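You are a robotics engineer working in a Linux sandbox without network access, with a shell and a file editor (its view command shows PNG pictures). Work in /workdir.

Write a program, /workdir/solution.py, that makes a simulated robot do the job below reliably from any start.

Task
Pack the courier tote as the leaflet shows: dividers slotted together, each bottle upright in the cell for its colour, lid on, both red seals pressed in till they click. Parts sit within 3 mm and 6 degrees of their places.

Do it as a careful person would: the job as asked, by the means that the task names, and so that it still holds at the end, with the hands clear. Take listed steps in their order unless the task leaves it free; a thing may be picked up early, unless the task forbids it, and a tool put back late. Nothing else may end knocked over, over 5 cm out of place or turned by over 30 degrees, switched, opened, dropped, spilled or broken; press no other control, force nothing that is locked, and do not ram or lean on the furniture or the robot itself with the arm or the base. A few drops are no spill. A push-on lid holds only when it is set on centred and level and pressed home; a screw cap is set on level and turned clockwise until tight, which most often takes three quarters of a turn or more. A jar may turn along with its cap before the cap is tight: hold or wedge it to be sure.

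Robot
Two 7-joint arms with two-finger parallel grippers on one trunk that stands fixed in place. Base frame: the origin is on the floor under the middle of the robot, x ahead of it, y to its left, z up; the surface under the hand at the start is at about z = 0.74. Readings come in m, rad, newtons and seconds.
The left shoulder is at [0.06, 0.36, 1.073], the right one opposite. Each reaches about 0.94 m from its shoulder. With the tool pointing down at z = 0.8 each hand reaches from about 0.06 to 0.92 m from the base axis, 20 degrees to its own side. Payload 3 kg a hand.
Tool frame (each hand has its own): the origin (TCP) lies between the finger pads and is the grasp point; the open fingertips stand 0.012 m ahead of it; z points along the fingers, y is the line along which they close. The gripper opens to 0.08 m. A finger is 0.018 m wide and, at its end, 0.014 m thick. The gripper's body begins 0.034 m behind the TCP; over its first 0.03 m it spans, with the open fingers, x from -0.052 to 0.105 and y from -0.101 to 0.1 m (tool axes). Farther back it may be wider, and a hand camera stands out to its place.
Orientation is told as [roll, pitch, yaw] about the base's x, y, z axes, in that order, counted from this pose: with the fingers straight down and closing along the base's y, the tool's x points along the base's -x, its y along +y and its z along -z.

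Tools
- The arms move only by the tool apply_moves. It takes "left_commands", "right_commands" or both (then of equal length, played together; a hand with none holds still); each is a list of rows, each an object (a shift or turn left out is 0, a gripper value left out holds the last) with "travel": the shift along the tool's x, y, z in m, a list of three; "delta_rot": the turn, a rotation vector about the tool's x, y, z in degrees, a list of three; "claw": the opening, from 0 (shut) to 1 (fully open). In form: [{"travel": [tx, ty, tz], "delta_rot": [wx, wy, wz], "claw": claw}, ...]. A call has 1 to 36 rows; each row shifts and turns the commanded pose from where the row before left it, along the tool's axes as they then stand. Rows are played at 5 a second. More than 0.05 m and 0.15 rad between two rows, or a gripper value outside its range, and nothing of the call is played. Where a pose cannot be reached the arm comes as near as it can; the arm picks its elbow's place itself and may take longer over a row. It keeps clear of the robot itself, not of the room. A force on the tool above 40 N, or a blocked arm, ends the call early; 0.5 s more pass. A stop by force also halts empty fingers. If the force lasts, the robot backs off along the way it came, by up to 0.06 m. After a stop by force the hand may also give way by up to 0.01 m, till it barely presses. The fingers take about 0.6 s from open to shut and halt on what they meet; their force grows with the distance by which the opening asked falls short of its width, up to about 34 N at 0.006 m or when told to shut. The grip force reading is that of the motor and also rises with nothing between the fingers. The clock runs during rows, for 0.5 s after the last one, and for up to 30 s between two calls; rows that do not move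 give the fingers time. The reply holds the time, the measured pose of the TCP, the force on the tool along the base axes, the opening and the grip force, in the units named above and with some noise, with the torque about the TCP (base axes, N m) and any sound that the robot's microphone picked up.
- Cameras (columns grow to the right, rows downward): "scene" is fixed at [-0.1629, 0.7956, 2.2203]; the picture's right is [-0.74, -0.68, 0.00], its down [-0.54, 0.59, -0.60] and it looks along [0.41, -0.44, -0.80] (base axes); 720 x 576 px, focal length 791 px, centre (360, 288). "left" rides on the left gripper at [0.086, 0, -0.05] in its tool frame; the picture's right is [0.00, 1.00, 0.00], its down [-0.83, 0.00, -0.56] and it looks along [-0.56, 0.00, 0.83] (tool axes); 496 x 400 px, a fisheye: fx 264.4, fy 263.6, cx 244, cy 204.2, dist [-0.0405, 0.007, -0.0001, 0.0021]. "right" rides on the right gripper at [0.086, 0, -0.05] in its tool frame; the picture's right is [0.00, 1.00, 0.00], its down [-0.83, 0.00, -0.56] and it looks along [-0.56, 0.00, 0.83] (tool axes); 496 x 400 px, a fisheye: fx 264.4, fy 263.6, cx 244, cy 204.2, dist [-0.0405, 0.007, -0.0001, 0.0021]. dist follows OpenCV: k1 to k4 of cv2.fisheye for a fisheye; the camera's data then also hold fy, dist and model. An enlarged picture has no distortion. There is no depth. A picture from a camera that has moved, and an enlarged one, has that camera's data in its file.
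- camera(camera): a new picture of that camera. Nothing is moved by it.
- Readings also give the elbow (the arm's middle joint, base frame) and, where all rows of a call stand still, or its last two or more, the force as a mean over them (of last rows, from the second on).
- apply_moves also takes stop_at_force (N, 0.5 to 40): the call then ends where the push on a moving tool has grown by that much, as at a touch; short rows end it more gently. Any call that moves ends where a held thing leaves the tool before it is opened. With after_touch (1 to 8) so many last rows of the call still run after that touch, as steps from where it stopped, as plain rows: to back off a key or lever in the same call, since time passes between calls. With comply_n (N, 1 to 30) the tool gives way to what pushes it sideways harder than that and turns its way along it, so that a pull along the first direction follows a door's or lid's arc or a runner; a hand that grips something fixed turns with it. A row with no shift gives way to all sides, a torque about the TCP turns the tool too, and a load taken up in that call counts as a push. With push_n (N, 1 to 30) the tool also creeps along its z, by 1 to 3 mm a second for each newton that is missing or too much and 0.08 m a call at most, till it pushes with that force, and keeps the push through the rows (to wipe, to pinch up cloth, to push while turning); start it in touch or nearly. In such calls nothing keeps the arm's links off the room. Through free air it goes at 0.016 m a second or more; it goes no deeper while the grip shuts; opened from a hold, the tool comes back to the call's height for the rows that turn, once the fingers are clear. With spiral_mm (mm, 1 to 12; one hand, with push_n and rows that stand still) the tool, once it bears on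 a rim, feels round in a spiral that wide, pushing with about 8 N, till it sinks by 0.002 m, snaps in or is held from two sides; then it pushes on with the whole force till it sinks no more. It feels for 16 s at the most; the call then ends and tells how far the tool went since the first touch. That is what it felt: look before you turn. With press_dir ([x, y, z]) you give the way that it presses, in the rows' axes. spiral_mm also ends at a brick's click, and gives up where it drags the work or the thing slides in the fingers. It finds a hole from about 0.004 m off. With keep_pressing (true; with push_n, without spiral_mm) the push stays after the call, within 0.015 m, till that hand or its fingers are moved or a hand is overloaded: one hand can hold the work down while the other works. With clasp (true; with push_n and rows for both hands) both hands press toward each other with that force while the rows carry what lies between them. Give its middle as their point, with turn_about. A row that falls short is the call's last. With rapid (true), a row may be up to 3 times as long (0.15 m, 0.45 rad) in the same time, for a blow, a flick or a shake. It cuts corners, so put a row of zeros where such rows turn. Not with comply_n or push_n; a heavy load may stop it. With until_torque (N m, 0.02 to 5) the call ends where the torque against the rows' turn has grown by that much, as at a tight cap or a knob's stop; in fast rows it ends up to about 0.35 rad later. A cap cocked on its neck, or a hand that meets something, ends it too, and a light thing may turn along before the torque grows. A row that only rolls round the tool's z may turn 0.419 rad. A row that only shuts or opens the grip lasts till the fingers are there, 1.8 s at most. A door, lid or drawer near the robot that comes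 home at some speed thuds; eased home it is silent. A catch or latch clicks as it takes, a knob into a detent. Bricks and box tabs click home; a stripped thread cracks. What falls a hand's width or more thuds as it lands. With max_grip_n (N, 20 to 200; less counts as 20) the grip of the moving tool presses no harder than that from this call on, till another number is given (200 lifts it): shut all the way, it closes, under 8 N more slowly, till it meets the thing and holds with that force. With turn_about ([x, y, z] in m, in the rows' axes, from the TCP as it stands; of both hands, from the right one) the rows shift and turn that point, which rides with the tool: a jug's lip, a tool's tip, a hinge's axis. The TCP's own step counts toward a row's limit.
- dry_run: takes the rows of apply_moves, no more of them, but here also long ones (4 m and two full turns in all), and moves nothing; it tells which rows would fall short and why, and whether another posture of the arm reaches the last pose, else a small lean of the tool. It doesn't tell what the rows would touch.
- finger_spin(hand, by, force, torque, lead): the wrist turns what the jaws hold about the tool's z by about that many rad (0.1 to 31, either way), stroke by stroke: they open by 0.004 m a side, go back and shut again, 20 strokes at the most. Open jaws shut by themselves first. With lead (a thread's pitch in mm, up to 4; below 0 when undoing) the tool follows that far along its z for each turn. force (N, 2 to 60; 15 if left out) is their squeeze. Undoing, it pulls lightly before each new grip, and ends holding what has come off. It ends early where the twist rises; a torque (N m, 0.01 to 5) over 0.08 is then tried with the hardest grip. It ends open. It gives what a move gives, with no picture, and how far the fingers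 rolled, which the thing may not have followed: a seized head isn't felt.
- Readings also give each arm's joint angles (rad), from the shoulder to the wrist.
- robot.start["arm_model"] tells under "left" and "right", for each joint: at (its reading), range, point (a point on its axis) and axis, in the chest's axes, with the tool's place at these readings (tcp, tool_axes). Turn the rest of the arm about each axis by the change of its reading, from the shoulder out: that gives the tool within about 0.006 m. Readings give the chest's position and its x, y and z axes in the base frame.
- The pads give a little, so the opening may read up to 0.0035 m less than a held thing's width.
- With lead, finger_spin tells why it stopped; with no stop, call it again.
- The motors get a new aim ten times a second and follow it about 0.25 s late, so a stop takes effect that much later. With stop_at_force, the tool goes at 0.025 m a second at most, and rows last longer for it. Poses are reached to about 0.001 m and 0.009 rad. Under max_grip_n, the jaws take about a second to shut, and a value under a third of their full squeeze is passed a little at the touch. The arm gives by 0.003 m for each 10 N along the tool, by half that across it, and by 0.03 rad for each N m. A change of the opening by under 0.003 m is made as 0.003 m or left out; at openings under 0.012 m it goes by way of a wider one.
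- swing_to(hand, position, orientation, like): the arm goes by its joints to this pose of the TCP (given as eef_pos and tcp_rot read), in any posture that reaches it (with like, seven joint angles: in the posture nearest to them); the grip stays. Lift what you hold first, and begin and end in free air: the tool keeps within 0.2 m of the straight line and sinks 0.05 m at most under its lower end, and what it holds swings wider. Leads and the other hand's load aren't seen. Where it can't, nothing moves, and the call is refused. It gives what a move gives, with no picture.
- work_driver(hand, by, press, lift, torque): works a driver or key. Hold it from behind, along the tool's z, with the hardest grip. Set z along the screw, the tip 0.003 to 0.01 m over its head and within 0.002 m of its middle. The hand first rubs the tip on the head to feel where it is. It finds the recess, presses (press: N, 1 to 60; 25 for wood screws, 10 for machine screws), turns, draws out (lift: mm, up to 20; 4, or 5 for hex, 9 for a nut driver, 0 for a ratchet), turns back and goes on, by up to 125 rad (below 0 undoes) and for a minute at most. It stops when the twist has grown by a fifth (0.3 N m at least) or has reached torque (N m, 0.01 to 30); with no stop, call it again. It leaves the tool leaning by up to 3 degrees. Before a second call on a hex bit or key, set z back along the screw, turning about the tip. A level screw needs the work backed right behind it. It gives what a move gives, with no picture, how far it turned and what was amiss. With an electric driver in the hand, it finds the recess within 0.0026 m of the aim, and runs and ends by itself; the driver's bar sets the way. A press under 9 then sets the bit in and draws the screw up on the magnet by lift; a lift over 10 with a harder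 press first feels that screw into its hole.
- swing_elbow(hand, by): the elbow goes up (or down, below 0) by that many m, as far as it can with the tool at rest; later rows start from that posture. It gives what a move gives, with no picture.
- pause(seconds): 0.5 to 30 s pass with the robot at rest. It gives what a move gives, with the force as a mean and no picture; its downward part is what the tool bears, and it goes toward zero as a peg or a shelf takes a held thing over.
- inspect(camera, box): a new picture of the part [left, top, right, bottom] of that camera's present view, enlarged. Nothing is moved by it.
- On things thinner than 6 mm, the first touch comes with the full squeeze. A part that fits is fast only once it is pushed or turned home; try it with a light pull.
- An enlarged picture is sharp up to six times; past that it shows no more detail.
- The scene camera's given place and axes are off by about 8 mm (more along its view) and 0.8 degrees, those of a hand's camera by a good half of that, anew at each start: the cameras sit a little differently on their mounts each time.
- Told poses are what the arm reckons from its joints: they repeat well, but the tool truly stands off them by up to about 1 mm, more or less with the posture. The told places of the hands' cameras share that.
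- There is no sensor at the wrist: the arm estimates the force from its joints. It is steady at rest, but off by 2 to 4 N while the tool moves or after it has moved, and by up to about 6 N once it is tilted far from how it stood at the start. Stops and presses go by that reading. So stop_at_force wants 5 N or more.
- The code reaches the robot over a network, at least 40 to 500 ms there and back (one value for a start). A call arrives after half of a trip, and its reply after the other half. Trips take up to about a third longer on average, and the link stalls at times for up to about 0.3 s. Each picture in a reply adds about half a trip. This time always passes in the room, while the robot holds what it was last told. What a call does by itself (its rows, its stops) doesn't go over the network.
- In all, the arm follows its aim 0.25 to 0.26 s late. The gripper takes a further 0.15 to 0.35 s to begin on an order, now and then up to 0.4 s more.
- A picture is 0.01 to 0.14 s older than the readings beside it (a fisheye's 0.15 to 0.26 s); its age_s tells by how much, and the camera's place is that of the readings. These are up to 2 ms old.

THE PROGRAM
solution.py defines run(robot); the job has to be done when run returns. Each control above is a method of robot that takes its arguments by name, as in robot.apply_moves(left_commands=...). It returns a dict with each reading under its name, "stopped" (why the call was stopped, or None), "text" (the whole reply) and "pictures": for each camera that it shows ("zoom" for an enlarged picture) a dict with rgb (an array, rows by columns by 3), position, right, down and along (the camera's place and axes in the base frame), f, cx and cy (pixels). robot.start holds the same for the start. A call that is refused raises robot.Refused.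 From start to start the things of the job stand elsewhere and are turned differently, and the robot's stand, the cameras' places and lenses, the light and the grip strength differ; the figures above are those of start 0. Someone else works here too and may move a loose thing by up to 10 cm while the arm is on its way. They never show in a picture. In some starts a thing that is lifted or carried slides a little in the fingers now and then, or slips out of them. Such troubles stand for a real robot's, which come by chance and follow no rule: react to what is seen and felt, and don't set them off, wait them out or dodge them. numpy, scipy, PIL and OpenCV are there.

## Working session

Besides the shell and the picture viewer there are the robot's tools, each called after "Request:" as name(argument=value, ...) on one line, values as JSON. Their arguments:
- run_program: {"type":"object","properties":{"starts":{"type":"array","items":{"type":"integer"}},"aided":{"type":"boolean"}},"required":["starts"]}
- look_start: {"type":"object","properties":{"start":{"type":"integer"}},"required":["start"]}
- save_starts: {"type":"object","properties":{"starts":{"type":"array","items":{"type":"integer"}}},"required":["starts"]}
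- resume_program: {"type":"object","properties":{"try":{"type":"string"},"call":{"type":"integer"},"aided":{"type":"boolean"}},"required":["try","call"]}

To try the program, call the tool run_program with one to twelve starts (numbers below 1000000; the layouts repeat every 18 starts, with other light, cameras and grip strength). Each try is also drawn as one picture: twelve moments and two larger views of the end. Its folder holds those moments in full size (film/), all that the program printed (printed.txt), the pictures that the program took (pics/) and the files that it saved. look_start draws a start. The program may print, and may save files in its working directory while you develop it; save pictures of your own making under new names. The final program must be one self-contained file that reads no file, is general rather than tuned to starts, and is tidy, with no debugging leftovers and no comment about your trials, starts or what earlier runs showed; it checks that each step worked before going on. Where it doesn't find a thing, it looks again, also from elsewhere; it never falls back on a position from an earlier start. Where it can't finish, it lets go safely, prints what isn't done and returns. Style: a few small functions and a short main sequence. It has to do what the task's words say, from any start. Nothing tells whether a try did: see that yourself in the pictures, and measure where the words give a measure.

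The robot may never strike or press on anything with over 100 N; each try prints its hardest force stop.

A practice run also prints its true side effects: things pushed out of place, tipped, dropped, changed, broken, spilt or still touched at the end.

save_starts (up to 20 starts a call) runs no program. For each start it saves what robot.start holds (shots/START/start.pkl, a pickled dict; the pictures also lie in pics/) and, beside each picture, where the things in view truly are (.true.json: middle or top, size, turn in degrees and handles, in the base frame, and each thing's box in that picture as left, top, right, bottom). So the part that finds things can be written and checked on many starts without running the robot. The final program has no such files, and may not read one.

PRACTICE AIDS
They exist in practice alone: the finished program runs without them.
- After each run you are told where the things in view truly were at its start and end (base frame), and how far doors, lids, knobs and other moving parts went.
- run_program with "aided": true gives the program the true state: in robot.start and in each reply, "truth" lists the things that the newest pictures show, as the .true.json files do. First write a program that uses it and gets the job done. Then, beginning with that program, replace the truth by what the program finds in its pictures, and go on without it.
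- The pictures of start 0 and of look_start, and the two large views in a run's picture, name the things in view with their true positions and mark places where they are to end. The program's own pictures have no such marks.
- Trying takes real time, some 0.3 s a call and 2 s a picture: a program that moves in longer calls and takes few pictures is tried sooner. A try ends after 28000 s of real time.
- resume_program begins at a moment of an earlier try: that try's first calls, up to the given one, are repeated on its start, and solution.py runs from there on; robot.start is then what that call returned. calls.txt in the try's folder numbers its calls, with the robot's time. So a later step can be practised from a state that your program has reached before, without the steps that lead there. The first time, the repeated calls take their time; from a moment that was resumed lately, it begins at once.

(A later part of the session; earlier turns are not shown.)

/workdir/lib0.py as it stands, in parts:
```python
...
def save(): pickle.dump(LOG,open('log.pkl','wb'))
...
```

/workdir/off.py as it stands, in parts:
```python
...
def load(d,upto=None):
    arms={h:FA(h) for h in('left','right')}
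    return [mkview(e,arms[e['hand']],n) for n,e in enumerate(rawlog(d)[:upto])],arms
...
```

View /workdir/v/a.png

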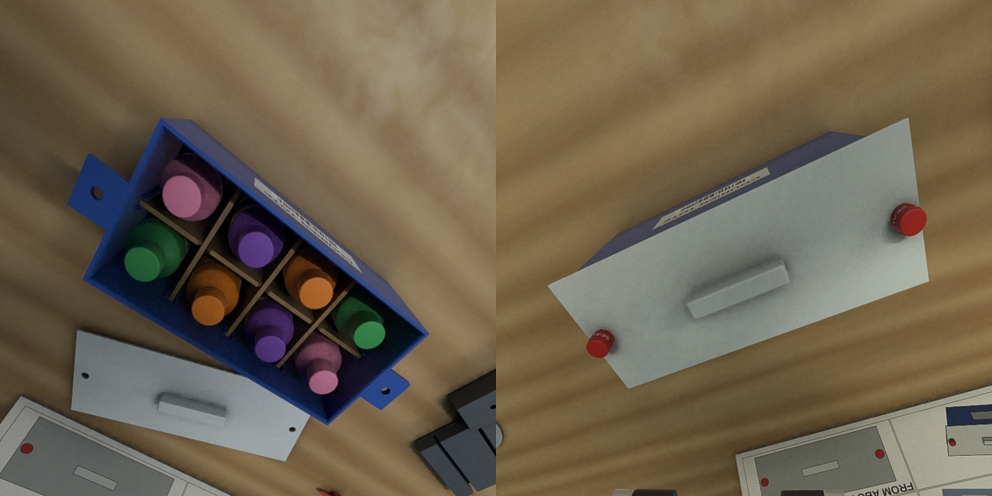

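Request:
run_program(starts=[117,125,140,141,142,143,144,145,146,147,148,149])

```text
start 117: the program ran to its end; ended at 867 s after 537 calls; force stops 0; side effects: none; picture: runs/038_start117/film.png
truly, at the start (base frame, m): courier tote middle [0.618, 0.031, 0.789], turned -90.0 degrees; long divider middle [0.58, 0.343, 0.775], turned -53.0 degrees; short divider middle [0.475, 0.264, 0.775], turned -53.0 degrees; short divider middle [0.51, 0.291, 0.775], turned -53.0 degrees; short divider middle [0.545, 0.317, 0.775], turned -53.0 degrees; green bottle middle [0.784, -0.296, 0.783], turned 158.0 degrees; green bottle middle [0.625, -0.208, 0.783], turned 33.0 degrees; orange bottle middle [0.48, -0.023, 0.783], turned 0.0 degrees; orange bottle middle [0.561, -0.283, 0.783], turned 49.0 degrees; purple bottle middle [0.613, -0.358, 0.783], turned -37.0 degrees; purple bottle middle [0.656, -0.28, 0.783], turned -176.0 degrees; pink bottle middle [0.536, -0.156, 0.783], turned 167.0 degrees; pink bottle middle [0.709, -0.21, 0.783], turned 171.0 degrees; tote lid middle [0.757, 0.056, 0.753], turned -89.0 degrees; red seal middle [0.529, 0.109, 0.748], turned -143.0 degrees; red seal middle [0.781, 0.27, 0.748], turned 63.0 degrees
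truly, at the end (base frame, m): courier tote middle [0.62, 0.032, 0.789], turned -90.0 degrees; long divider middle [0.62, 0.032, 0.774], turned -90.0 degrees; short divider middle [0.62, 0.082, 0.774], turned 0.0 degrees; short divider middle [0.62, 0.032, 0.774], turned 0.0 degrees; short divider middle [0.62, -0.017, 0.774], turned 0.0 degrees; green bottle middle [0.595, 0.109, 0.787], turned -67.0 degrees; green bottle middle [0.645, -0.043, 0.787], turned 152.0 degrees; orange bottle middle [0.595, 0.058, 0.787], turned -15.0 degrees; orange bottle middle [0.645, 0.007, 0.787], turned 64.0 degrees; purple bottle middle [0.645, 0.058, 0.787], turned -22.0 degrees; purple bottle middle [0.595, 0.007, 0.787], turned -161.0 degrees; pink bottle middle [0.645, 0.106, 0.787], turned -178.0 degrees; pink bottle middle [0.595, -0.043, 0.787], turned -144.0 degrees; tote lid middle [0.62, 0.033, 0.845], turned 90.0 degrees; red seal middle [0.619, -0.081, 0.839], turned -145.0 degrees; red seal middle [0.62, 0.145, 0.839], turned 90.0 degrees
The tote is packed and sealed.

start 125: the program ran to its end; ended at 1407 s after 774 calls; force stops 0; side effects: none; picture: runs/038_start125/film.png
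truly, at the start (base frame, m): courier tote middle [0.577, -0.025, 0.789], turned 177.0 degrees; long divider middle [0.744, 0.337, 0.775], turned -89.0 degrees; short divider middle [0.612, 0.335, 0.775], turned -89.0 degrees; short divider middle [0.656, 0.336, 0.775], turned -89.0 degrees; short divider middle [0.7, 0.336, 0.775], turned -89.0 degrees; green bottle middle [0.767, -0.221, 0.783], turned -57.0 degrees; green bottle middle [0.863, -0.273, 0.783], turned -18.0 degrees; orange bottle middle [0.621, -0.313, 0.783], turned 165.0 degrees; orange bottle middle [0.698, 0.196, 0.783], turned 7.0 degrees; purple bottle middle [0.837, -0.138, 0.783], turned 155.0 degrees; purple bottle middle [0.685, 0.097, 0.783], turned 78.0 degrees; pink bottle middle [0.611, -0.156, 0.783], turned 33.0 degrees; pink bottle middle [0.709, -0.31, 0.783], turned 10.0 degrees; tote lid middle [0.849, 0.029, 0.753], turned -87.0 degrees; red seal middle [0.537, 0.184, 0.748], turned 87.0 degrees; red seal middle [0.814, 0.37, 0.748], turned -45.0 degrees
truly, at the end (base frame, m): courier tote middle [0.579, -0.025, 0.789], turned 177.0 degrees; tote lid middle [0.579, -0.026, 0.845], turned -3.0 degrees; red seal middle [0.466, -0.018, 0.839], turned -54.0 degrees; red seal middle [0.692, -0.032, 0.839], turned -62.0 degrees; green bush middle [0.65, -0.49, 0.746], turned -90.0 degrees; unwinder base middle [0.71, -0.65, 0.795], turned -90.0 degrees; guide spool middle [0.66, -0.81, 0.766], turned -90.0 degrees
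Starting this step over: the part slipped out of the fingers.
Starting this step over: the part slipped out of the fingers.
Starting this step over: the part slipped out of the fingers.
The tote is packed and sealed.

start 140: the program ran to its end; ended at 891 s after 561 calls; force stops 0; side effects: none; picture: runs/038_start140/film.png
truly, at the start (base frame, m): courier tote middle [0.701, 0.059, 0.789], turned -96.0 degrees; long divider middle [0.774, 0.319, 0.775], turned -109.0 degrees; short divider middle [0.649, 0.362, 0.775], turned -109.0 degrees; short divider middle [0.691, 0.348, 0.775], turned -109.0 degrees; short divider middle [0.733, 0.334, 0.775], turned -109.0 degrees; green bottle middle [0.71, -0.15, 0.783], turned 26.0 degrees; green bottle middle [0.793, -0.326, 0.783], turned 92.0 degrees; orange bottle middle [0.528, -0.245, 0.783], turned 146.0 degrees; orange bottle middle [0.57, -0.025, 0.783], turned 140.0 degrees; purple bottle middle [0.79, -0.132, 0.783], turned -24.0 degrees; purple bottle middle [0.795, -0.227, 0.783], turned -175.0 degrees; pink bottle middle [0.631, -0.13, 0.783], turned -79.0 degrees; pink bottle middle [0.607, -0.229, 0.783], turned -171.0 degrees; tote lid middle [0.853, 0.053, 0.753], turned -96.0 degrees; red seal middle [0.853, 0.292, 0.748], turned -132.0 degrees; red seal middle [0.6, 0.141, 0.748], turned 85.0 degrees
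truly, at the end (base frame, m): courier tote middle [0.698, 0.057, 0.789], turned -96.0 degrees; long divider middle [0.698, 0.057, 0.774], turned -96.0 degrees; short divider middle [0.704, 0.107, 0.774], turned -6.0 degrees; short divider middle [0.698, 0.057, 0.774], turned -6.0 degrees; short divider middle [0.693, 0.007, 0.774], turned -6.0 degrees; green bottle middle [0.681, 0.133, 0.787], turned 140.0 degrees; green bottle middle [0.714, -0.021, 0.787], turned -138.0 degrees; orange bottle middle [0.675, 0.084, 0.787], turned -70.0 degrees; orange bottle middle [0.72, 0.031, 0.787], turned -91.0 degrees; purple bottle middle [0.671, 0.035, 0.787], turned -29.0 degrees; purple bottle middle [0.727, 0.08, 0.787], turned -166.0 degrees; pink bottle middle [0.731, 0.128, 0.787], turned -70.0 degrees; pink bottle middle [0.667, -0.015, 0.787], turned -132.0 degrees; tote lid middle [0.698, 0.056, 0.845], turned -96.0 degrees; red seal middle [0.709, 0.169, 0.839], turned 92.0 degrees; red seal middle [0.687, -0.055, 0.839], turned -117.0 degrees
The tote is packed and sealed.

start 141: the program ran to its end; ended at 935 s after 543 calls; force stops 0; side effects: none; picture: runs/038_start141/film.png
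truly, at the start (base frame, m): courier tote middle [0.63, 0.055, 0.789], turned -91.0 degrees; long divider middle [0.712, 0.39, 0.775], turned -82.0 degrees; short divider middle [0.581, 0.372, 0.775], turned -82.0 degrees; short divider middle [0.625, 0.378, 0.775], turned -82.0 degrees; short divider middle [0.669, 0.384, 0.775], turned -82.0 degrees; green bottle middle [0.735, -0.09, 0.783], turned -79.0 degrees; green bottle middle [0.488, -0.207, 0.783], turned -136.0 degrees; orange bottle middle [0.416, -0.068, 0.783], turned -135.0 degrees; orange bottle middle [0.506, 0.126, 0.783], turned -169.0 degrees; purple bottle middle [0.611, -0.212, 0.783], turned -153.0 degrees; purple bottle middle [0.7, -0.181, 0.783], turned -116.0 degrees; pink bottle middle [0.67, -0.292, 0.783], turned -32.0 degrees; pink bottle middle [0.578, -0.31, 0.783], turned 34.0 degrees; tote lid middle [0.753, 0.107, 0.753], turned -89.0 degrees; red seal middle [0.45, 0.174, 0.748], turned -35.0 degrees; red seal middle [0.474, 0.076, 0.748], turned 4.0 degrees
truly, at the end (base frame, m): courier tote middle [0.632, 0.055, 0.789], turned -91.0 degrees; long divider middle [0.633, 0.055, 0.774], turned -91.0 degrees; short divider middle [0.634, 0.105, 0.774], turned -2.0 degrees; short divider middle [0.633, 0.056, 0.774], turned -2.0 degrees; short divider middle [0.631, 0.005, 0.774], turned -1.0 degrees; green bottle middle [0.656, -0.019, 0.787], turned 40.0 degrees; green bottle middle [0.61, 0.132, 0.787], turned -17.0 degrees; orange bottle middle [0.656, 0.031, 0.787], turned -157.0 degrees; orange bottle middle [0.608, 0.081, 0.787], turned 163.0 degrees; purple bottle middle [0.658, 0.079, 0.787], turned -154.0 degrees; purple bottle middle [0.607, 0.031, 0.787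], turned -118.0 degrees; pink bottle middle [0.66, 0.13, 0.787], turned 12.0 degrees; pink bottle middle [0.605, -0.018, 0.787], turned 77.0 degrees; tote lid middle [0.633, 0.056, 0.845], turned 89.0 degrees; red seal middle [0.635, 0.168, 0.839], turned 91.0 degrees; red seal middle [0.629, -0.058, 0.839], turned -133.0 degrees
The tote is packed and sealed.

start 142: the program ran to its end; ended at 2270 s after 1437 calls; force stops 0; side effects: none; picture: runs/038_start142/film.png
truly, at the start (base frame, m): courier tote middle [0.611, 0.151, 0.789], turned -97.0 degrees; long divider middle [0.713, 0.423, 0.775], turned -79.0 degrees; short divider middle [0.584, 0.398, 0.775], turned -79.0 degrees; short divider middle [0.627, 0.406, 0.775], turned -79.0 degrees; short divider middle [0.67, 0.415, 0.775], turned -79.0 degrees; green bottle middle [0.659, -0.067, 0.783], turned 100.0 degrees; green bottle middle [0.649, -0.141, 0.783], turned -47.0 degrees; orange bottle middle [0.794, -0.142, 0.783], turned 96.0 degrees; orange bottle middle [0.432, 0.172, 0.783], turned -93.0 degrees; purple bottle middle [0.491, 0.139, 0.783], turned 170.0 degrees; purple bottle middle [0.522, -0.116, 0.783], turned -53.0 degrees; pink bottle middle [0.485, 0.047, 0.783], turned -124.0 degrees; pink bottle middle [0.542, -0.2, 0.783], turned -162.0 degrees; tote lid middle [0.755, 0.12, 0.753], turned -90.0 degrees; red seal middle [0.755, 0.381, 0.748], turned -5.0 degrees; red seal middle [0.828, 0.159, 0.748], turned 97.0 degrees
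truly, at the end (base frame, m): courier tote middle [0.613, 0.15, 0.789], turned -98.0 degrees; tote lid middle [0.613, 0.149, 0.845], turned 82.0 degrees; red seal middle [0.597, 0.038, 0.839], turned -79.0 degrees; red seal middle [0.628, 0.262, 0.839], turned 161.0 degrees; guide spool middle [0.56, -0.71, 0.766], turned -90.0 degrees; unwinder base middle [0.61, -0.55, 0.795], turned -90.0 degrees; green bush middle [0.55, -0.39, 0.746], turned -90.0 degrees; narrow label roll middle [0.67, -0.73, 0.76], turned -90.0 degrees; red brake ring middle [0.73, -0.6, 0.745], turned -90.0 degrees; slotted block middle [0.654, 0.391, 0.753], turned -80.0 degrees
Starting this step over: the seal is not where it was.
Starting this step over: the seal is not where it was.
Starting this step over: the seal has turned in the fingers.
Starting this step over: the seal has turned in the fingers.
Starting this step over: the seal has turned in the fingers.
Starting this step over: the seal has turned in the fingers.
Starting this step over: the seal has turned in the fingers.
Starting this step over: the seal has turned in the fingers.
Starting this step over: the seal has turned in the fingers.
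Starting this step over: the seal has turned in the fingers.
The tote is packed and sealed.

start 143: the program ran to its end; ended at 1044 s after 610 calls; force stops 0; side effects: none; picture: runs/038_start143/film.png
truly, at the start (base frame, m): courier tote middle [0.577, -0.025, 0.789], turned 177.0 degrees; long divider middle [0.744, 0.336, 0.775], turned -89.0 degrees; short divider middle [0.612, 0.335, 0.775], turned -89.0 degrees; short divider middle [0.656, 0.335, 0.775], turned -89.0 degrees; short divider middle [0.7, 0.336, 0.775], turned -89.0 degrees; green bottle middle [0.767, -0.221, 0.783], turned -57.0 degrees; green bottle middle [0.863, -0.274, 0.783], turned -18.0 degrees; orange bottle middle [0.621, -0.313, 0.783], turned 165.0 degrees; orange bottle middle [0.698, 0.195, 0.783], turned 7.0 degrees; purple bottle middle [0.837, -0.139, 0.783], turned 155.0 degrees; purple bottle middle [0.685, 0.097, 0.783], turned 78.0 degrees; pink bottle middle [0.61, -0.157, 0.783], turned 33.0 degrees; pink bottle middle [0.709, -0.311, 0.783], turned 10.0 degrees; tote lid middle [0.849, 0.029, 0.753], turned -87.0 degrees; red seal middle [0.537, 0.184, 0.748], turned 87.0 degrees; red seal middle [0.814, 0.37, 0.748], turned -45.0 degrees
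truly, at the end (base frame, m): courier tote middle [0.574, -0.027, 0.789], turned 178.0 degrees; tote lid middle [0.573, -0.027, 0.845], turned -2.0 degrees; red seal middle [0.461, -0.022, 0.839], turned -33.0 degrees; red seal middle [0.687, -0.032, 0.839], turned -124.0 degrees; green bush middle [0.65, -0.49, 0.746], turned -90.0 degrees; unwinder base middle [0.71, -0.65, 0.795], turned -90.0 degrees; guide spool middle [0.66, -0.81, 0.766], turned -90.0 degrees
Starting this step over: the seal is not where it was.
The tote is packed and sealed.

start 144: the program ran to its end; ended at 1042 s after 546 calls; force stops 0; side effects: none; picture: runs/038_start144/film.png
truly, at the start (base frame, m): courier tote middle [0.504, 0.057, 0.789], turned 124.0 degrees; long divider middle [0.7, 0.357, 0.775], turned -91.0 degrees; short divider middle [0.568, 0.359, 0.775], turned -91.0 degrees; short divider middle [0.612, 0.358, 0.775], turned -91.0 degrees; short divider middle [0.656, 0.358, 0.775], turned -91.0 degrees; green bottle middle [0.761, -0.162, 0.783], turned -43.0 degrees; green bottle middle [0.687, -0.119, 0.783], turned 79.0 degrees; orange bottle middle [0.46, -0.137, 0.783], turned 110.0 degrees; orange bottle middle [0.611, -0.15, 0.783], turned 118.0 degrees; purple bottle middle [0.537, -0.293, 0.783], turned 177.0 degrees; purple bottle middle [0.681, -0.052, 0.783], turned 117.0 degrees; pink bottle middle [0.645, -0.225, 0.783], turned 145.0 degrees; pink bottle middle [0.538, -0.195, 0.783], turned 147.0 degrees; tote lid middle [0.755, 0.12, 0.753], turned -90.0 degrees; red seal middle [0.742, 0.415, 0.748], turned -89.0 degrees; red seal middle [0.482, 0.365, 0.748], turned 134.0 degrees
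truly, at the end (base frame, m): courier tote middle [0.505, 0.058, 0.789], turned 125.0 degrees; long divider middle [0.505, 0.057, 0.774], turned -55.0 degrees; short divider middle [0.477, 0.098, 0.774], turned -145.0 degrees; short divider middle [0.505, 0.057, 0.774], turned -145.0 degrees; short divider middle [0.534, 0.016, 0.774], turned -145.0 degrees; green bottle middle [0.569, 0.011, 0.787], turned 112.0 degrees; green bottle middle [0.443, 0.105, 0.787], turned -126.0 degrees; orange bottle middle [0.54, 0.051, 0.787], turned 115.0 degrees; orange bottle middle [0.47, 0.063, 0.787], turned 137.0 degrees; purple bottle middle [0.499, 0.023, 0.787], turned -148.0 degrees; purple bottle middle [0.511, 0.091, 0.787], turned 122.0 degrees; pink bottle middle [0.528, -0.019, 0.787], turned -136.0 degrees; pink bottle middle [0.482, 0.133, 0.787], turned -164.0 degrees; tote lid middle [0.506, 0.057, 0.845], turned -55.0 degrees; red seal middle [0.569, -0.035, 0.839], turned 47.0 degrees; red seal middle [0.441, 0.15, 0.839], turned 157.0 degrees
The tote is packed and sealed.

start 145: the program ran to its end; ended at 892 s after 522 calls; force stops 0; side effects: none; picture: runs/038_start145/film.png
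truly, at the start (base frame, m): courier tote middle [0.608, -0.04, 0.789], turned 103.0 degrees; long divider middle [0.583, 0.222, 0.775], turned -105.0 degrees; short divider middle [0.455, 0.257, 0.775], turned -105.0 degrees; short divider middle [0.498, 0.245, 0.775], turned -105.0 degrees; short divider middle [0.54, 0.234, 0.775], turned -105.0 degrees; green bottle middle [0.817, -0.34, 0.783], turned 121.0 degrees; green bottle middle [0.783, -0.242, 0.783], turned 61.0 degrees; orange bottle middle [0.518, -0.375, 0.783], turned -8.0 degrees; orange bottle middle [0.602, -0.232, 0.783], turned 149.0 degrees; purple bottle middle [0.417, -0.283, 0.783], turned 61.0 degrees; purple bottle middle [0.439, 0.022, 0.783], turned 94.0 degrees; pink bottle middle [0.697, -0.253, 0.783], turned -97.0 degrees; pink bottle middle [0.349, -0.083, 0.783], turned -97.0 degrees; tote lid middle [0.755, -0.03, 0.753], turned -90.0 degrees; red seal middle [0.714, 0.333, 0.748], turned 172.0 degrees; red seal middle [0.745, 0.159, 0.748], turned -84.0 degrees
truly, at the end (base frame, m): courier tote middle [0.605, -0.041, 0.789], turned 105.0 degrees; long divider middle [0.605, -0.041, 0.774], turned -74.0 degrees; short divider middle [0.592, 0.007, 0.774], turned -165.0 degrees; short divider middle [0.604, -0.041, 0.774], turned -165.0 degrees; short divider middle [0.618, -0.089, 0.774], turned -165.0 degrees; green bottle middle [0.56, 0.025, 0.787], turned -89.0 degrees; green bottle middle [0.648, -0.106, 0.787], turned -148.0 degrees; orange bottle middle [0.575, -0.023, 0.787], turned 7.0 degrees; orange bottle middle [0.636, -0.058, 0.787], turned 165.0 degrees; purple bottle middle [0.587, -0.072, 0.787], turned 77.0 degrees; purple bottle middle [0.622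, -0.01, 0.787], turned 65.0 degrees; pink bottle middle [0.61, 0.039, 0.787], turned -36.0 degrees; pink bottle middle [0.602, -0.12, 0.787], turned -66.0 degrees; tote lid middle [0.604, -0.04, 0.845], turned 106.0 degrees; red seal middle [0.575, 0.068, 0.839], turned 62.0 degrees; red seal middle [0.635, -0.15, 0.839], turned -147.0 degrees
The tote is packed and sealed.

start 146: the program ran to its end; ended at 1045 s after 541 calls; force stops 0; side effects: none; picture: runs/038_start146/film.png
truly, at the start (base frame, m): courier tote middle [0.686, 0.076, 0.789], turned 89.0 degrees; long divider middle [0.75, 0.402, 0.775], turned -105.0 degrees; short divider middle [0.622, 0.437, 0.775], turned -105.0 degrees; short divider middle [0.665, 0.425, 0.775], turned -105.0 degrees; short divider middle [0.707, 0.414, 0.775], turned -105.0 degrees; green bottle middle [0.521, 0.029, 0.783], turned -79.0 degrees; green bottle middle [0.648, -0.16, 0.783], turned -69.0 degrees; orange bottle middle [0.548, 0.113, 0.783], turned -112.0 degrees; orange bottle middle [0.662, 0.258, 0.783], turned -56.0 degrees; purple bottle middle [0.83, -0.122, 0.783], turned 3.0 degrees; purple bottle middle [0.813, -0.207, 0.783], turned 17.0 degrees; pink bottle middle [0.471, -0.111, 0.783], turned -18.0 degrees; pink bottle middle [0.562, -0.042, 0.783], turned -151.0 degrees; tote lid middle [0.853, 0.101, 0.753], turned -74.0 degrees; red seal middle [0.87, 0.481, 0.748], turned 29.0 degrees; red seal middle [0.886, 0.323, 0.748], turned 88.0 degrees
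truly, at the end (base frame, m): courier tote middle [0.689, 0.074, 0.789], turned 89.0 degrees; long divider middle [0.689, 0.074, 0.774], turned -91.0 degrees; short divider middle [0.69, 0.123, 0.774], turned -1.0 degrees; short divider middle [0.689, 0.075, 0.774], turned -1.0 degrees; short divider middle [0.689, 0.024, 0.774], turned -1.0 degrees; green bottle middle [0.713, -0.002, 0.787], turned 10.0 degrees; green bottle middle [0.666, 0.149, 0.787], turned 35.0 degrees; orange bottle middle [0.665, 0.099, 0.787], turned 7.0 degrees; orange bottle middle [0.715, 0.048, 0.787], turned 48.0 degrees; purple bottle middle [0.664, 0.05, 0.787], turned -13.0 degrees; purple bottle middle [0.715, 0.098, 0.787], turned 31.0 degrees; pink bottle middle [0.663, 0.0, 0.787], turned -4.0 degrees; pink bottle middle [0.715, 0.148, 0.787], turned -153.0 degrees; tote lid middle [0.689, 0.074, 0.845], turned 89.0 degrees; red seal middle [0.691, 0.187, 0.839], turned 77.0 degrees; red seal middle [0.687, -0.039, 0.839], turned -159.0 degrees
The tote is packed and sealed.

start 147: the program ran to its end; ended at 1044 s after 533 calls; force stops 0; side effects: none; picture: runs/038_start147/film.png
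truly, at the start (base frame, m): courier tote middle [0.694, 0.049, 0.789], turned -85.0 degrees; long divider middle [0.843, 0.35, 0.775], turned -61.0 degrees; short divider middle [0.727, 0.287, 0.775], turned -61.0 degrees; short divider middle [0.766, 0.308, 0.775], turned -61.0 degrees; short divider middle [0.804, 0.329, 0.775], turned -61.0 degrees; green bottle middle [0.574, -0.317, 0.783], turned -1.0 degrees; green bottle middle [0.791, -0.333, 0.783], turned -24.0 degrees; orange bottle middle [0.722, -0.239, 0.783], turned 141.0 degrees; orange bottle middle [0.482, -0.041, 0.783], turned -158.0 degrees; purple bottle middle [0.721, -0.141, 0.783], turned 87.0 degrees; purple bottle middle [0.661, -0.309, 0.783], turned -51.0 degrees; pink bottle middle [0.564, -0.391, 0.783], turned 126.0 degrees; pink bottle middle [0.588, -0.092, 0.783], turned 61.0 degrees; tote lid middle [0.857, 0.034, 0.753], turned -90.0 degrees; red seal middle [0.553, 0.177, 0.748], turned 131.0 degrees; red seal middle [0.539, 0.087, 0.748], turned 75.0 degrees
truly, at the end (base frame, m): courier tote middle [0.695, 0.047, 0.789], turned -85.0 degrees; long divider middle [0.696, 0.046, 0.774], turned -85.0 degrees; short divider middle [0.691, 0.096, 0.774], turned 5.0 degrees; short divider middle [0.695, 0.046, 0.774], turned 5.0 degrees; short divider middle [0.7, -0.003, 0.774], turned 5.0 degrees; green bottle middle [0.726, -0.026, 0.787], turned 139.0 degrees; green bottle middle [0.665, 0.117, 0.787], turned 116.0 degrees; orange bottle middle [0.668, 0.069, 0.787], turned 160.0 degrees; orange bottle middle [0.722, 0.023, 0.787], turned -34.0 degrees; purple bottle middle [0.718, 0.073, 0.787], turned 92.0 degrees; purple bottle middle [0.672, 0.02, 0.787], turned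 -30.0 degrees; pink bottle middle [0.677, -0.03, 0.787], turned 176.0 degrees; pink bottle middle [0.714, 0.123, 0.787], turned 66.0 degrees; tote lid middle [0.696, 0.046, 0.845], turned -85.0 degrees; red seal middle [0.685, 0.159, 0.839], turned 167.0 degrees; red seal middle [0.705, -0.066, 0.839], turned -74.0 degrees
The tote is packed and sealed.

start 148: the program ran to its end; ended at 1221 s after 664 calls; force stops 0; side effects: none; picture: runs/038_start148/film.png
truly, at the start (base frame, m): courier tote middle [0.535, -0.002, 0.789], turned 69.0 degrees; long divider middle [0.741, 0.245, 0.775], turned -90.0 degrees; short divider middle [0.609, 0.245, 0.775], turned -90.0 degrees; short divider middle [0.653, 0.245, 0.775], turned -90.0 degrees; short divider middle [0.697, 0.245, 0.775], turned -90.0 degrees; green bottle middle [0.722, -0.17, 0.783], turned -106.0 degrees; green bottle middle [0.788, -0.332, 0.783], turned 65.0 degrees; orange bottle middle [0.553, -0.352, 0.783], turned -172.0 degrees; orange bottle middle [0.775, -0.266, 0.783], turned -120.0 degrees; purple bottle middle [0.546, -0.445, 0.783], turned -22.0 degrees; purple bottle middle [0.594, -0.274, 0.783], turned -172.0 degrees; pink bottle middle [0.675, -0.399, 0.783], turned -44.0 degrees; pink bottle middle [0.603, -0.189, 0.783], turned -82.0 degrees; tote lid middle [0.826, -0.029, 0.753], turned -87.0 degrees; red seal middle [0.676, 0.346, 0.748], turned -40.0 degrees; red seal middle [0.68, -0.052, 0.748], turned 5.0 degrees
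truly, at the end (base frame, m): courier tote middle [0.533, -0.001, 0.789], turned 68.0 degrees; tote lid middle [0.534, -0.001, 0.845], turned -112.0 degrees; red seal middle [0.491, -0.106, 0.839], turned -71.0 degrees; red seal middle [0.575, 0.104, 0.839], turned 136.0 degrees; green bush middle [0.6, -0.54, 0.746], turned -90.0 degrees; unwinder base middle [0.66, -0.7, 0.795], turned -90.0 degrees; guide spool middle [0.61, -0.86, 0.766], turned -90.0 degrees; grey platter middle [0.71, -0.51, 0.754], turned -90.0 degrees
Starting this step over: the part slipped out of the fingers.
Starting this step over: the part slipped out of the fingers.
The tote is packed and sealed.

start 149: the program ran to its end; ended at 1262 s after 676 calls; force stops 0; side effects: none; picture: runs/038_start149/film.png
truly, at the start (base frame, m): courier tote middle [0.575, 0.178, 0.789], turned -12.0 degrees; long divider middle [0.805, 0.413, 0.775], turned -90.0 degrees; short divider middle [0.673, 0.414, 0.775], turned -90.0 degrees; short divider middle [0.717, 0.414, 0.775], turned -90.0 degrees; short divider middle [0.761, 0.414, 0.775], turned -90.0 degrees; green bottle middle [0.661, -0.094, 0.783], turned 116.0 degrees; green bottle middle [0.433, -0.201, 0.783], turned -169.0 degrees; orange bottle middle [0.608, -0.023, 0.783], turned 132.0 degrees; orange bottle middle [0.641, -0.187, 0.783], turned -169.0 degrees; purple bottle middle [0.835, -0.223, 0.783], turned 123.0 degrees; purple bottle middle [0.582, -0.234, 0.783], turned 93.0 degrees; pink bottle middle [0.454, -0.017, 0.783], turned -151.0 degrees; pink bottle middle [0.756, -0.14, 0.783], turned -62.0 degrees; tote lid middle [0.783, 0.078, 0.753], turned -93.0 degrees; red seal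 middle [0.516, 0.331, 0.748], turned 24.0 degrees; red seal middle [0.517, 0.474, 0.748], turned 65.0 degrees
truly, at the end (base frame, m): courier tote middle [0.576, 0.176, 0.789], turned -11.0 degrees; tote lid middle [0.577, 0.176, 0.845], turned -12.0 degrees; red seal middle [0.466, 0.198, 0.839], turned 64.0 degrees; red seal middle [0.687, 0.154, 0.839], turned -161.0 degrees; guide spool middle [0.61, -0.71, 0.766], turned -90.0 degrees; scanner battery middle [0.51, 0.8, 0.746], turned -87.0 degrees; unwinder base middle [0.66, -0.55, 0.795], turned -90.0 degrees; scanner battery middle [0.598, 0.8, 0.746], turned -90.0 degrees; green bush middle [0.6, -0.39, 0.746], turned -90.0 degrees; narrow label roll middle [0.72, -0.73, 0.76], turned -90.0 degrees
Starting this step over: the lid is not where it was.
Starting this step over: the part slipped out of the fingers.
The tote is packed and sealed.
```

```bash
cd /workdir; cat > t55.py <<'E'
import sys,glob,json,numpy as np
from PIL import Image,ImageDraw
# close-ups of the seal in the hand: zooms with the longest focal lengths and a red middle
out=[]
for run in sys.argv[1:]:
    for f in sorted(glob.glob('runs/%s/pics/*_zoom.png'%run),key=lambda s:int(s.split('/')[-1].split('_')[0])):
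        j=json.load(open(f[:-4]+'.json')); im=Image.open(f).convert('RGB'); a=np.float32(im)
        red=((a[...,0]>1.6*a[...,1])&(a[...,0]>1.6*a[...,2])).mean()
        if red>0.03 and 0.85<j['position'][2]<1.05 and red>0.05: out.append((run,f,im,red,j))
print([(o[1].split('/')[-1],round(o[3],2)) for o in out])
n=len(out);c=5;S=256
o=Image.new('RGB',(c*S,((n+c-1)//c)*S))
for k,(run,f,im,red,j) in enumerate(out):
    t=im.copy();t.thumbnail((S,S));ImageDraw.Draw(t).text((2,2),run[-3:]+' '+f.split('/')[-1],fill='yellow');o.paste(t,(k%c*S,k//c*S))
o.save('v/a.png')
E
python3 t55.py 038_start142 038_start141 038_start140 038_start143
```

```text
[('258_zoom.png', np.float64(0.16)), ('262_zoom.png', np.float64(0.14)), ('346_zoom.png', np.float64(0.17)), ('351_zoom.png', np.float64(0.14)), ('490_zoom.png', np.float64(0.08)), ('559_zoom.png', np.float64(0.08)), ('583_zoom.png', np.float64(0.06)), ('587_zoom.png', np.float64(0.06)), ('595_zoom.png', np.float64(0.07)), ('618_zoom.png', np.float64(0.07)), ('670_zoom.png', np.float64(0.11)), ('676_zoom.png', np.float64(0.1)), ('682_zoom.png', np.float64(0.11)), ('683_zoom.png', np.float64(0.11)), ('687_zoom.png', np.float64(0.05)), ('694_zoom.png', np.float64(0.09)), ('717_zoom.png', np.float64(0.08)), ('721_zoom.png', np.float64(0.09)), ('729_zoom.png', np.float64(0.12)), ('784_zoom.png', np.float64(0.09)), ('788_zoom.png', np.float64(0.1)), ('793_zoom.png', np.float64(0.13)), ('794_zoom.png', np.float64(0.12)), ('799_zoom.png', np.float64(0.06)), ('809_zoom.png', np.float64(0.09)), ('813_zoom.png', np.float64(0.09)), ('821_zoom.png', np.float64(0.13)), ('875_zoom.png', np.float64(0.12)), ('880_zoom.png', np.float64(0.1)), ('887_zoom.png', np.float64(0.11)), ('888_zoom.png', np.float64(0.11)), ('893_zoom.png', np.float64(0.05)),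 ('903_zoom.png', np.float64(0.09)), ('907_zoom.png', np.float64(0.09)), ('916_zoom.png', np.float64(0.13)), ('969_zoom.png', np.float64(0.1)), ('973_zoom.png', np.float64(0.1)), ('979_zoom.png', np.float64(0.12)), ('980_zoom.png', np.float64(0.12)), ('985_zoom.png', np.float64(0.06)), ('995_zoom.png', np.float64(0.09)), ('999_zoom.png', np.float64(0.09)), ('1007_zoom.png', np.float64(0.12)), ('1060_zoom.png', np.float64(0.12)), ('1065_zoom.png', np.float64(0.1)), ('1072_zoom.png', np.float64(0.09)), ('1073_zoom.png', np.float64(0.09)), ('1079_zoom.png', np.float64(0.06)), ('1090_zoom.png', np.float64(0.09)), ('1094_zoom.png', np.float64(0.09)), ('1102_zoom.png', np.float64(0.13)), ('1155_zoom.png', np.float64(0.11)), ('1160_zoom.png', np.float64(0.1)), ('1166_zoom.png', np.float64(0.11)), ('1167_zoom.png', np.float64(0.11)), ('1171_zoom.png', np.float64(0.05)), ('1181_zoom.png', np.float64(0.09)), ('1185_zoom.png', np.float64(0.09)), ('1193_zoom.png', np.float64(0.13)), ('1246_zoom.png', np.float64(0.11)), ('1251_zoom.png', np.float64(0.1)), ('1257_zoom.png', np.float64(0.11)), ('1258_zoom.png', np.float64(0.11)), ('1262_zoom.png', np.float64(0.05)), ('1273_zoom.png', np.float64(0.09)), ('1277_zoom.png', np.float64(0.09)), ('1285_zoom.png', np.float64(0.13)), ('1340_zoom.png', np.float64(0.09)), ('1344_zoom.png', np.float64(0.1)), ('1349_zoom.png', np.float64(0.13)), ('1350_zoom.png', np.float64(0.12)), ('1355_zoom.png', np.float64(0.06)), ('1365_zoom.png', np.float64(0.09)), ('1369_zoom.png', np.float64(0.09)), ('1377_zoom.png', np.float64(0.13)), ('1431_zoom.png', np.float64(0.12)), ('1437_zoom.png', np.float64(0.1)), ('1443_zoom.png', np.float64(0.11)), ('1444_zoom.png', np.float64(0.11)), ('1449_zoom.png', np.float64(0.05)), ('1457_zoom.png', np.float64(0.09)), ('1481_zoom.png',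 np.float64(0.06)), ('1485_zoom.png', np.float64(0.06)), ('1493_zoom.png', np.float64(0.08)), ('258_zoom.png', np.float64(0.18)), ('262_zoom.png', np.float64(0.15)), ('271_zoom.png', np.float64(0.05)), ('345_zoom.png', np.float64(0.17)), ('349_zoom.png', np.float64(0.16)), ('488_zoom.png', np.float64(0.07)), ('511_zoom.png', np.float64(0.07)), ('515_zoom.png', np.float64(0.07)), ('523_zoom.png', np.float64(0.09)), ('545_zoom.png', np.float64(0.08)), ('568_zoom.png', np.float64(0.07)), ('573_zoom.png', np.float64(0.07)), ('581_zoom.png', np.float64(0.09)), ('256_zoom.png', np.float64(0.17)), ('260_zoom.png', np.float64(0.14)), ('364_zoom.png', np.float64(0.18)), ('369_zoom.png', np.float64(0.15)), ('377_zoom.png', np.float64(0.05)), ('426_zoom.png', np.float64(0.06)), ('435_zoom.png', np.float64(0.05)), ('508_zoom.png', np.float64(0.07)), ('513_zoom.png', np.float64(0.06)), ('531_zoom.png', np.float64(0.07)), ('535_zoom.png', np.float64(0.06)), ('544_zoom.png', np.float64(0.07)), ('565_zoom.png', np.float64(0.07)), ('587_zoom.png', np.float64(0.07)), ('592_zoom.png', np.float64(0.06)), ('600_zoom.png', np.float64(0.08)), ('254_zoom.png', np.float64(0.19)), ('259_zoom.png', np.float64(0.16)), ('342_zoom.png', np.float64(0.17)), ('346_zoom.png', np.float64(0.14)), ('512_zoom.png', np.float64(0.08)), ('536_zoom.png', np.float64(0.06)), ('540_zoom.png', np.float64(0.06)), ('548_zoom.png', np.float64(0.08)), ('570_zoom.png', np.float64(0.07)), ('601_zoom.png', np.float64(0.07)), ('627_zoom.png', np.float64(0.08)), ('638_zoom.png', np.float64(0.07)), ('642_zoom.png', np.float64(0.07)), ('650_zoom.png', np.float64(0.09))]
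```

View /workdir/v/a.png

```text
read_image /workdir/v/a.png failed: ret.returncode=1, ret.stderr=b'convert: the picture is 1280x6656 pixels; each side may be at most 4096\n'
```

```bash
cd /workdir; python3 - <<'E'
from PIL import Image,ImageDraw
L=[('142',n) for n in (587,595,717,721,729,809,813,821,916,1007,1102,1193,1285,1377,1481,1485,1493)]+[('141',523),('141',581),('143',650)]
c=5;S=300
o=Image.new('RGB',(c*S,4*S))
for k,(r,n) in enumerate(L):
    t=Image.open('runs/038_start%s/pics/%d_zoom.png'%(r,n)).convert('RGB');t.thumbnail((S,S));ImageDraw.Draw(t).text((2,2),'%s %d'%(r,n),fill='yellow');o.paste(t,(k%c*S,k//c*S))
o.save('v/a.png')
E
```

```text
(no output)
```

View /workdir/v/a.png

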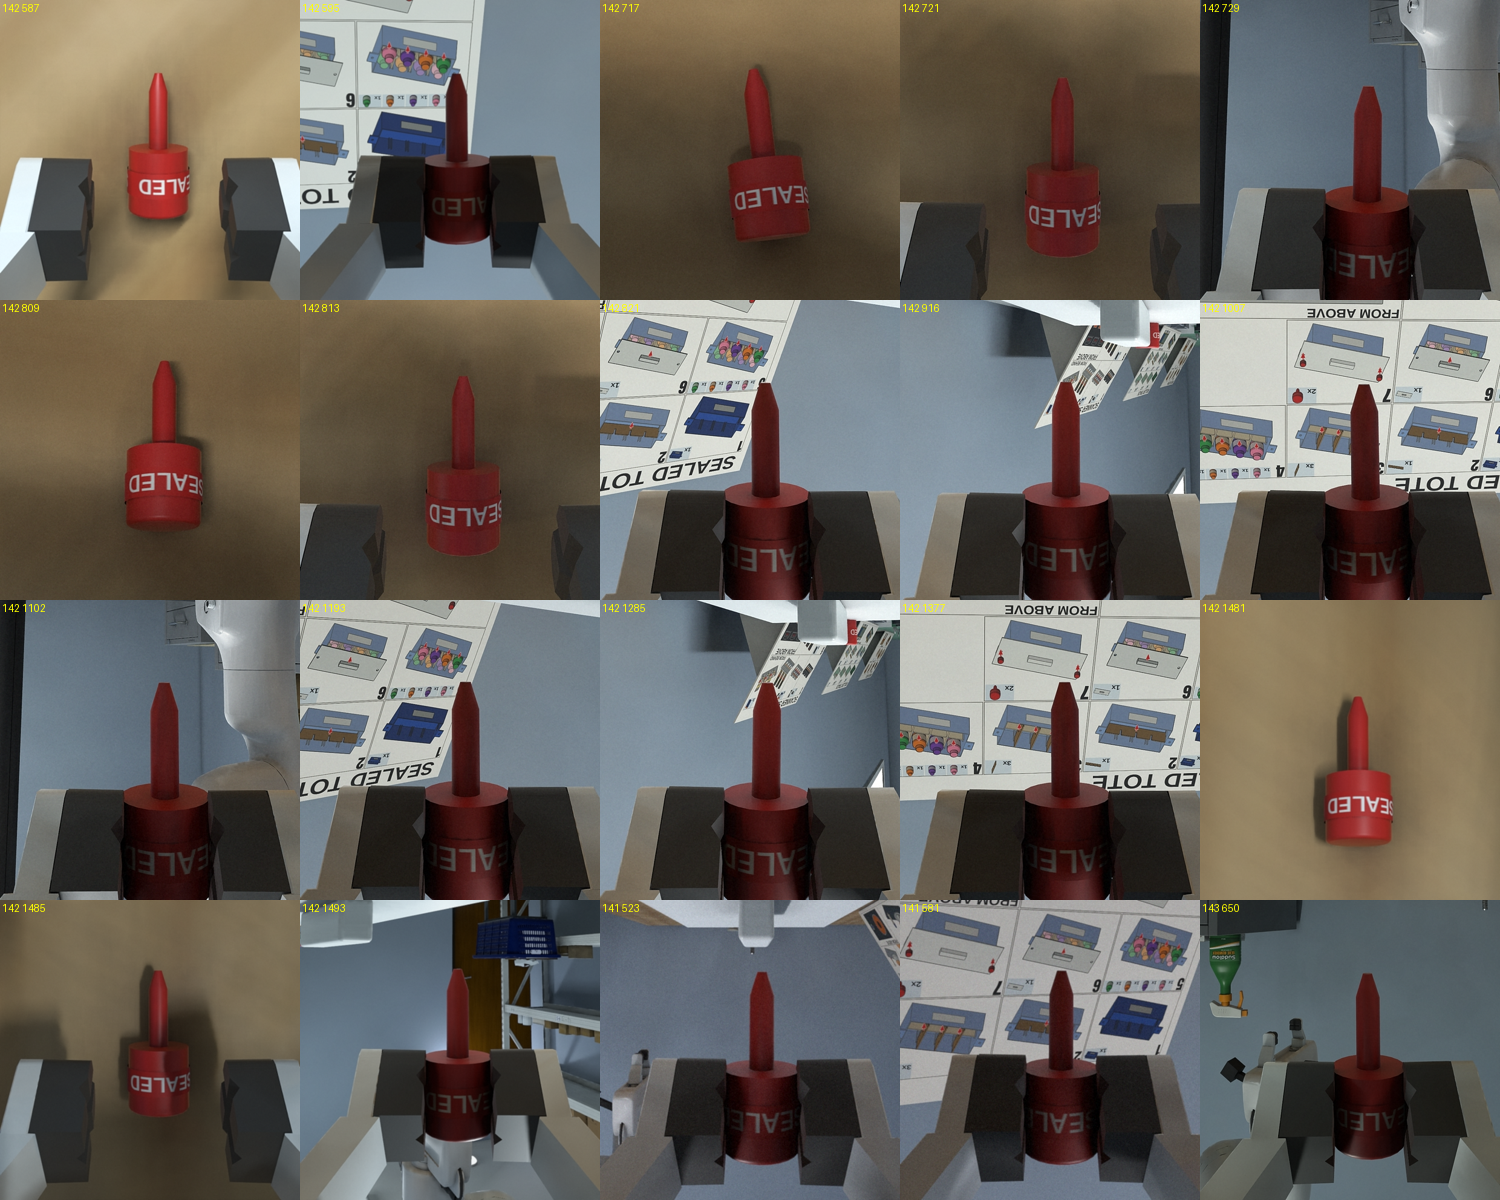

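```bash
cd /workdir; for f in 038_start142/pics/000_left 038_start142/pics/000_right 038_start142/pics/729_zoom 038_start142/pics/595_zoom 038_start142/pics/1493_zoom 038_start141/pics/523_zoom; do echo $f; tr -d ' \n' < runs/$f.json | cut -c1-600; echo; done; python3 - <<'E'
import glob,json
for d in sorted(glob.glob('/workdir/runs/03[178]_start*')+glob.glob('/workdir/runs/028_start*')):
    o=[]
    for c in('left','right'):
        j=json.load(open(d+'/pics/000_%s.json'%c)); o.append('%s f%.0f cy%.0f'%(c,j['f'],j['cy']))
    print(d.split('/')[-1][4:].replace('start',''),*o,end=' | ')
E
```

```text
038_start142/pics/000_left
{"position":[0.3864,0.2675,1.0948],"right":[-0.004,1.0,-0.0014],"down":[0.8272,0.0041,0.5619],"along":[0.5619,0.0011,-0.8272],"f":264.4,"cx":244.0,"cy":204.2,"fy":263.6,"dist":[-0.0405,0.007,-0.0001,0.0021],"model":"fisheye","age_s":0.209}

038_start142/pics/000_right
{"position":[0.5088,-0.1751,1.0757],"right":[-0.0,1.0,-0.0021],"down":[0.828,0.0011,0.5607],"along":[0.5607,-0.0018,-0.828],"f":264.4,"cx":244.0,"cy":204.2,"fy":263.6,"dist":[-0.0405,0.007,-0.0001,0.0021],"model":"fisheye","age_s":0.218}

038_start142/pics/729_zoom
{"position":[0.6936,0.0757,0.8675],"right":[0.3674,-0.93,-0.0027],"down":[-0.1223,-0.0512,0.9911],"along":[-0.922,-0.3638,-0.1325],"f":752.6,"cx":248.4,"cy":-4.4,"age_s":0.222}

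038_start142/pics/595_zoom
{"position":[0.5236,0.2496,0.8689],"right":[-0.125,0.9922,0.0012],"down":[0.1411,0.0166,0.9899],"along":[0.9821,0.1238,-0.142],"f":754.9,"cx":246.9,"cy":3.2,"age_s":0.236}

038_start142/pics/1493_zoom
{"position":[0.6352,-0.0582,0.8676],"right":[-0.928,-0.3725,0.0013],"down":[-0.0518,0.1322,0.9899],"along":[-0.3689,0.9186,-0.1419],"f":754.9,"cx":247.8,"cy":-7.5,"age_s":0.229}

038_start141/pics/523_zoom
{"position":[0.6394,0.2731,0.8699],"right":[0.9996,-0.028,0.001],"down":[-0.005,-0.1414,0.99],"along":[-0.0275,-0.9896,-0.1414],"f":752.1,"cx":247.8,"cy":-0.6,"age_s":0.192}

104 left f264 cy204 right f264 cy204 | 105 left f264 cy204 right f264 cy204 | 106 left f264 cy204 right f264 cy204 | 107 left f264 cy204 right f264 cy204 | 108 left f264 cy204 right f264 cy204 | 109 left f264 cy204 right f264 cy204 | 110 left f264 cy204 right f264 cy204 | 111 left f264 cy204 right f264 cy204 | 112 left f264 cy204 right f264 cy204 | 113 left f264 cy204 right f264 cy204 | 114 left f264 cy204 right f264 cy204 | 115 left f264 cy204 right f264 cy204 | 116 left f264 cy204 right f264 cy204 | 117 left f264 cy204 right f264 cy204 | 118 left f264 cy204 right f264 cy204 | 119 left f264 cy204 right f264 cy204 | 120 left f264 cy204 right f264 cy204 | 121 left f264 cy204 right f264 cy204 | 122 left f264 cy204 right f264 cy204 | 123 left f264 cy204 right f264 cy204 | 124 left f264 cy204 right f264 cy204 | 125 left f264 cy204 right f264 cy204 | 126 left f264 cy204 right f264 cy204 | 127 left f264 cy204 right f264 cy204 | 128 left f264 cy204 right f264 cy204 | 129 left f264 cy204 right f264 cy204 | 130 left f264 cy204 right f264 cy204 | 131 left f264 cy204 right f264 cy204 | 132 left f264 cy204 right f264 cy204 | 133 left f264 cy204 right f264 cy204 | 134 left f264 cy204 right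 f264 cy204 | 135 left f264 cy204 right f264 cy204 | 136 left f264 cy204 right f264 cy204 | 137 left f264 cy204 right f264 cy204 | 138 left f264 cy204 right f264 cy204 | 139 left f264 cy204 right f264 cy204 | 117 left f264 cy204 right f264 cy204 | 125 left f264 cy204 right f264 cy204 | 140 left f264 cy204 right f264 cy204 | 141 left f264 cy204 right f264 cy204 | 142 left f264 cy204 right f264 cy204 | 143 left f264 cy204 right f264 cy204 | 144 left f264 cy204 right f264 cy204 | 145 left f264 cy204 right f264 cy204 | 146 left f264 cy204 right f264 cy204 | 147 left f264 cy204 right f264 cy204 | 148 left f264 cy204 right f264 cy204 | 149 left f264 cy204 right f264 cy204 | 
```

```bash
cd /workdir; python3 - <<'E'
from PIL import Image
import json
for r,n in [('142',595),('142',729),('142',821),('142',916),('142',1493),('141',523),('142',721),('142',587),('142',1485)]:
    f='runs/038_start%s/pics/%d_zoom'%(r,n); j=json.load(open(f+'.json')); print(r,n,Image.open(f+'.png').size,j['f'],j['cx'],j['cy'],j['position'])
E
sed -n 660,695p runs/038_start142/calls.txt | tr '\n' ';'; python3 - <<'E'
from PIL import Image
o=Image.new('RGB',(1488,496))
for k,n in enumerate((595,729,1493)): o.paste(Image.open('/workdir/runs/038_start142/pics/%d_zoom.png'%n),(496*k,0))
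o.save('/workdir/v/a.png')
E
```

```text
142 595 (496, 496) 754.9 246.9 3.2 [0.5236, 0.2496, 0.8689]
142 729 (496, 496) 752.6 248.4 -4.4 [0.6936, 0.0757, 0.8675]
142 821 (496, 496) 754.9 247.4 -2.5 [0.5154, -0.0235, 0.8686]
142 916 (496, 496) 762.0 247.6 -0.6 [0.5571, -0.0576, 0.87]
142 1493 (496, 496) 754.9 247.8 -7.5 [0.6352, -0.0582, 0.8676]
141 523 (496, 496) 752.1 247.8 -0.6 [0.6394, 0.2731, 0.8699]
142 721 (496, 496) 830.4 252.4 -13.7 [0.5834, -0.1298, 0.8794]
142 587 (496, 496) 825.5 246.3 -16.5 [0.5322, -0.1144, 0.878]
142 1485 (496, 496) 827.6 247.4 -14.8 [0.4123, 0.0801, 0.8784]
660 1078.2 s inspect;661 1079.6 s apply_moves;662 1082.2 s apply_moves;663 1083.5 s pause;664 1083.7 s inspect;665 1085.5 s apply_moves;666 1086.8 s apply_moves;667 1088.1 s apply_moves;668 1089.8 s apply_moves;669 1091.5 s apply_moves;670 1095.4 s apply_moves;671 1096.7 s pause;672 1096.9 s inspect;673 1101.6 s apply_moves;674 1103.7 s apply_moves;675 1105.5 s apply_moves;676 1107.3 s apply_moves;677 1108.5 s apply_moves;678 1110.4 s apply_moves;679 1116.7 s apply_moves;680 1119.3 s apply_moves;681 1120.6 s pause;682 1120.8 s camera;683 1121.1 s inspect;684 1123.5 s apply_moves;685 1124.8 s pause;686 1124.9 s camera;687 1125.2 s inspect;688 1125.5 s inspect;689 1125.8 s inspect;690 1126.1 s inspect;691 1128.9 s apply_moves;692 1130.3 s pause;693 1130.4 s camera;694 1130.7 s inspect;695 1132.9 s apply_moves;
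```

View /workdir/v/a.png

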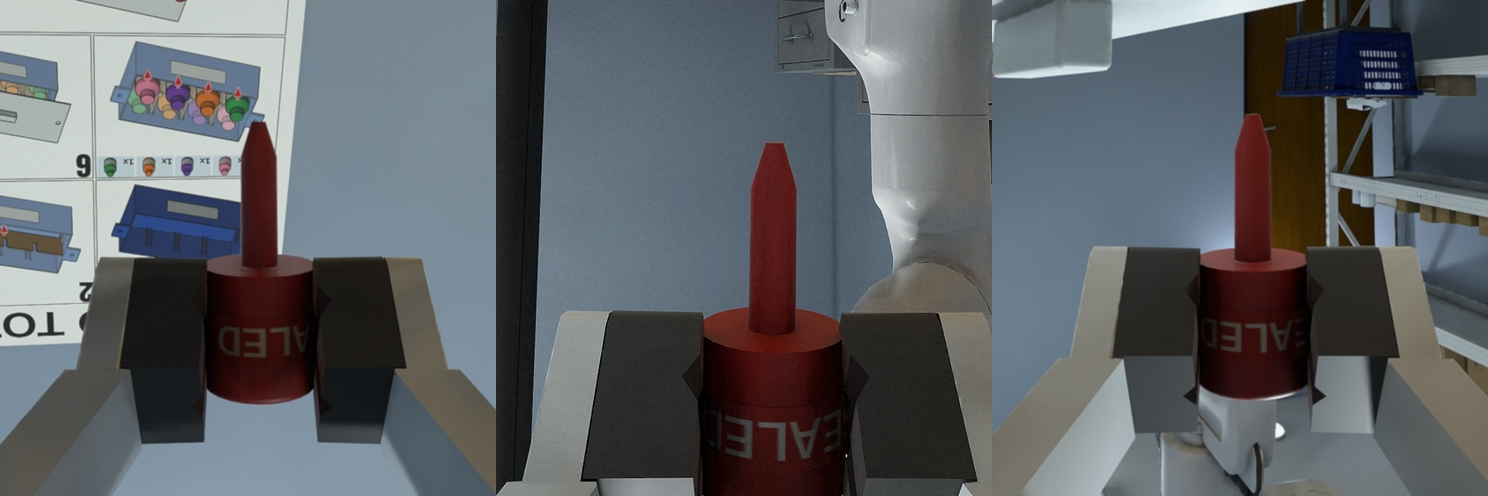

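Request:
save_starts(starts=[142,141])

```text
shots/142: start.pkl, pics/000_scene.true.json, pics/000_right.true.json, pics/000_left.true.json
shots/141: start.pkl, pics/000_scene.true.json, pics/000_right.true.json, pics/000_left.true.json
```

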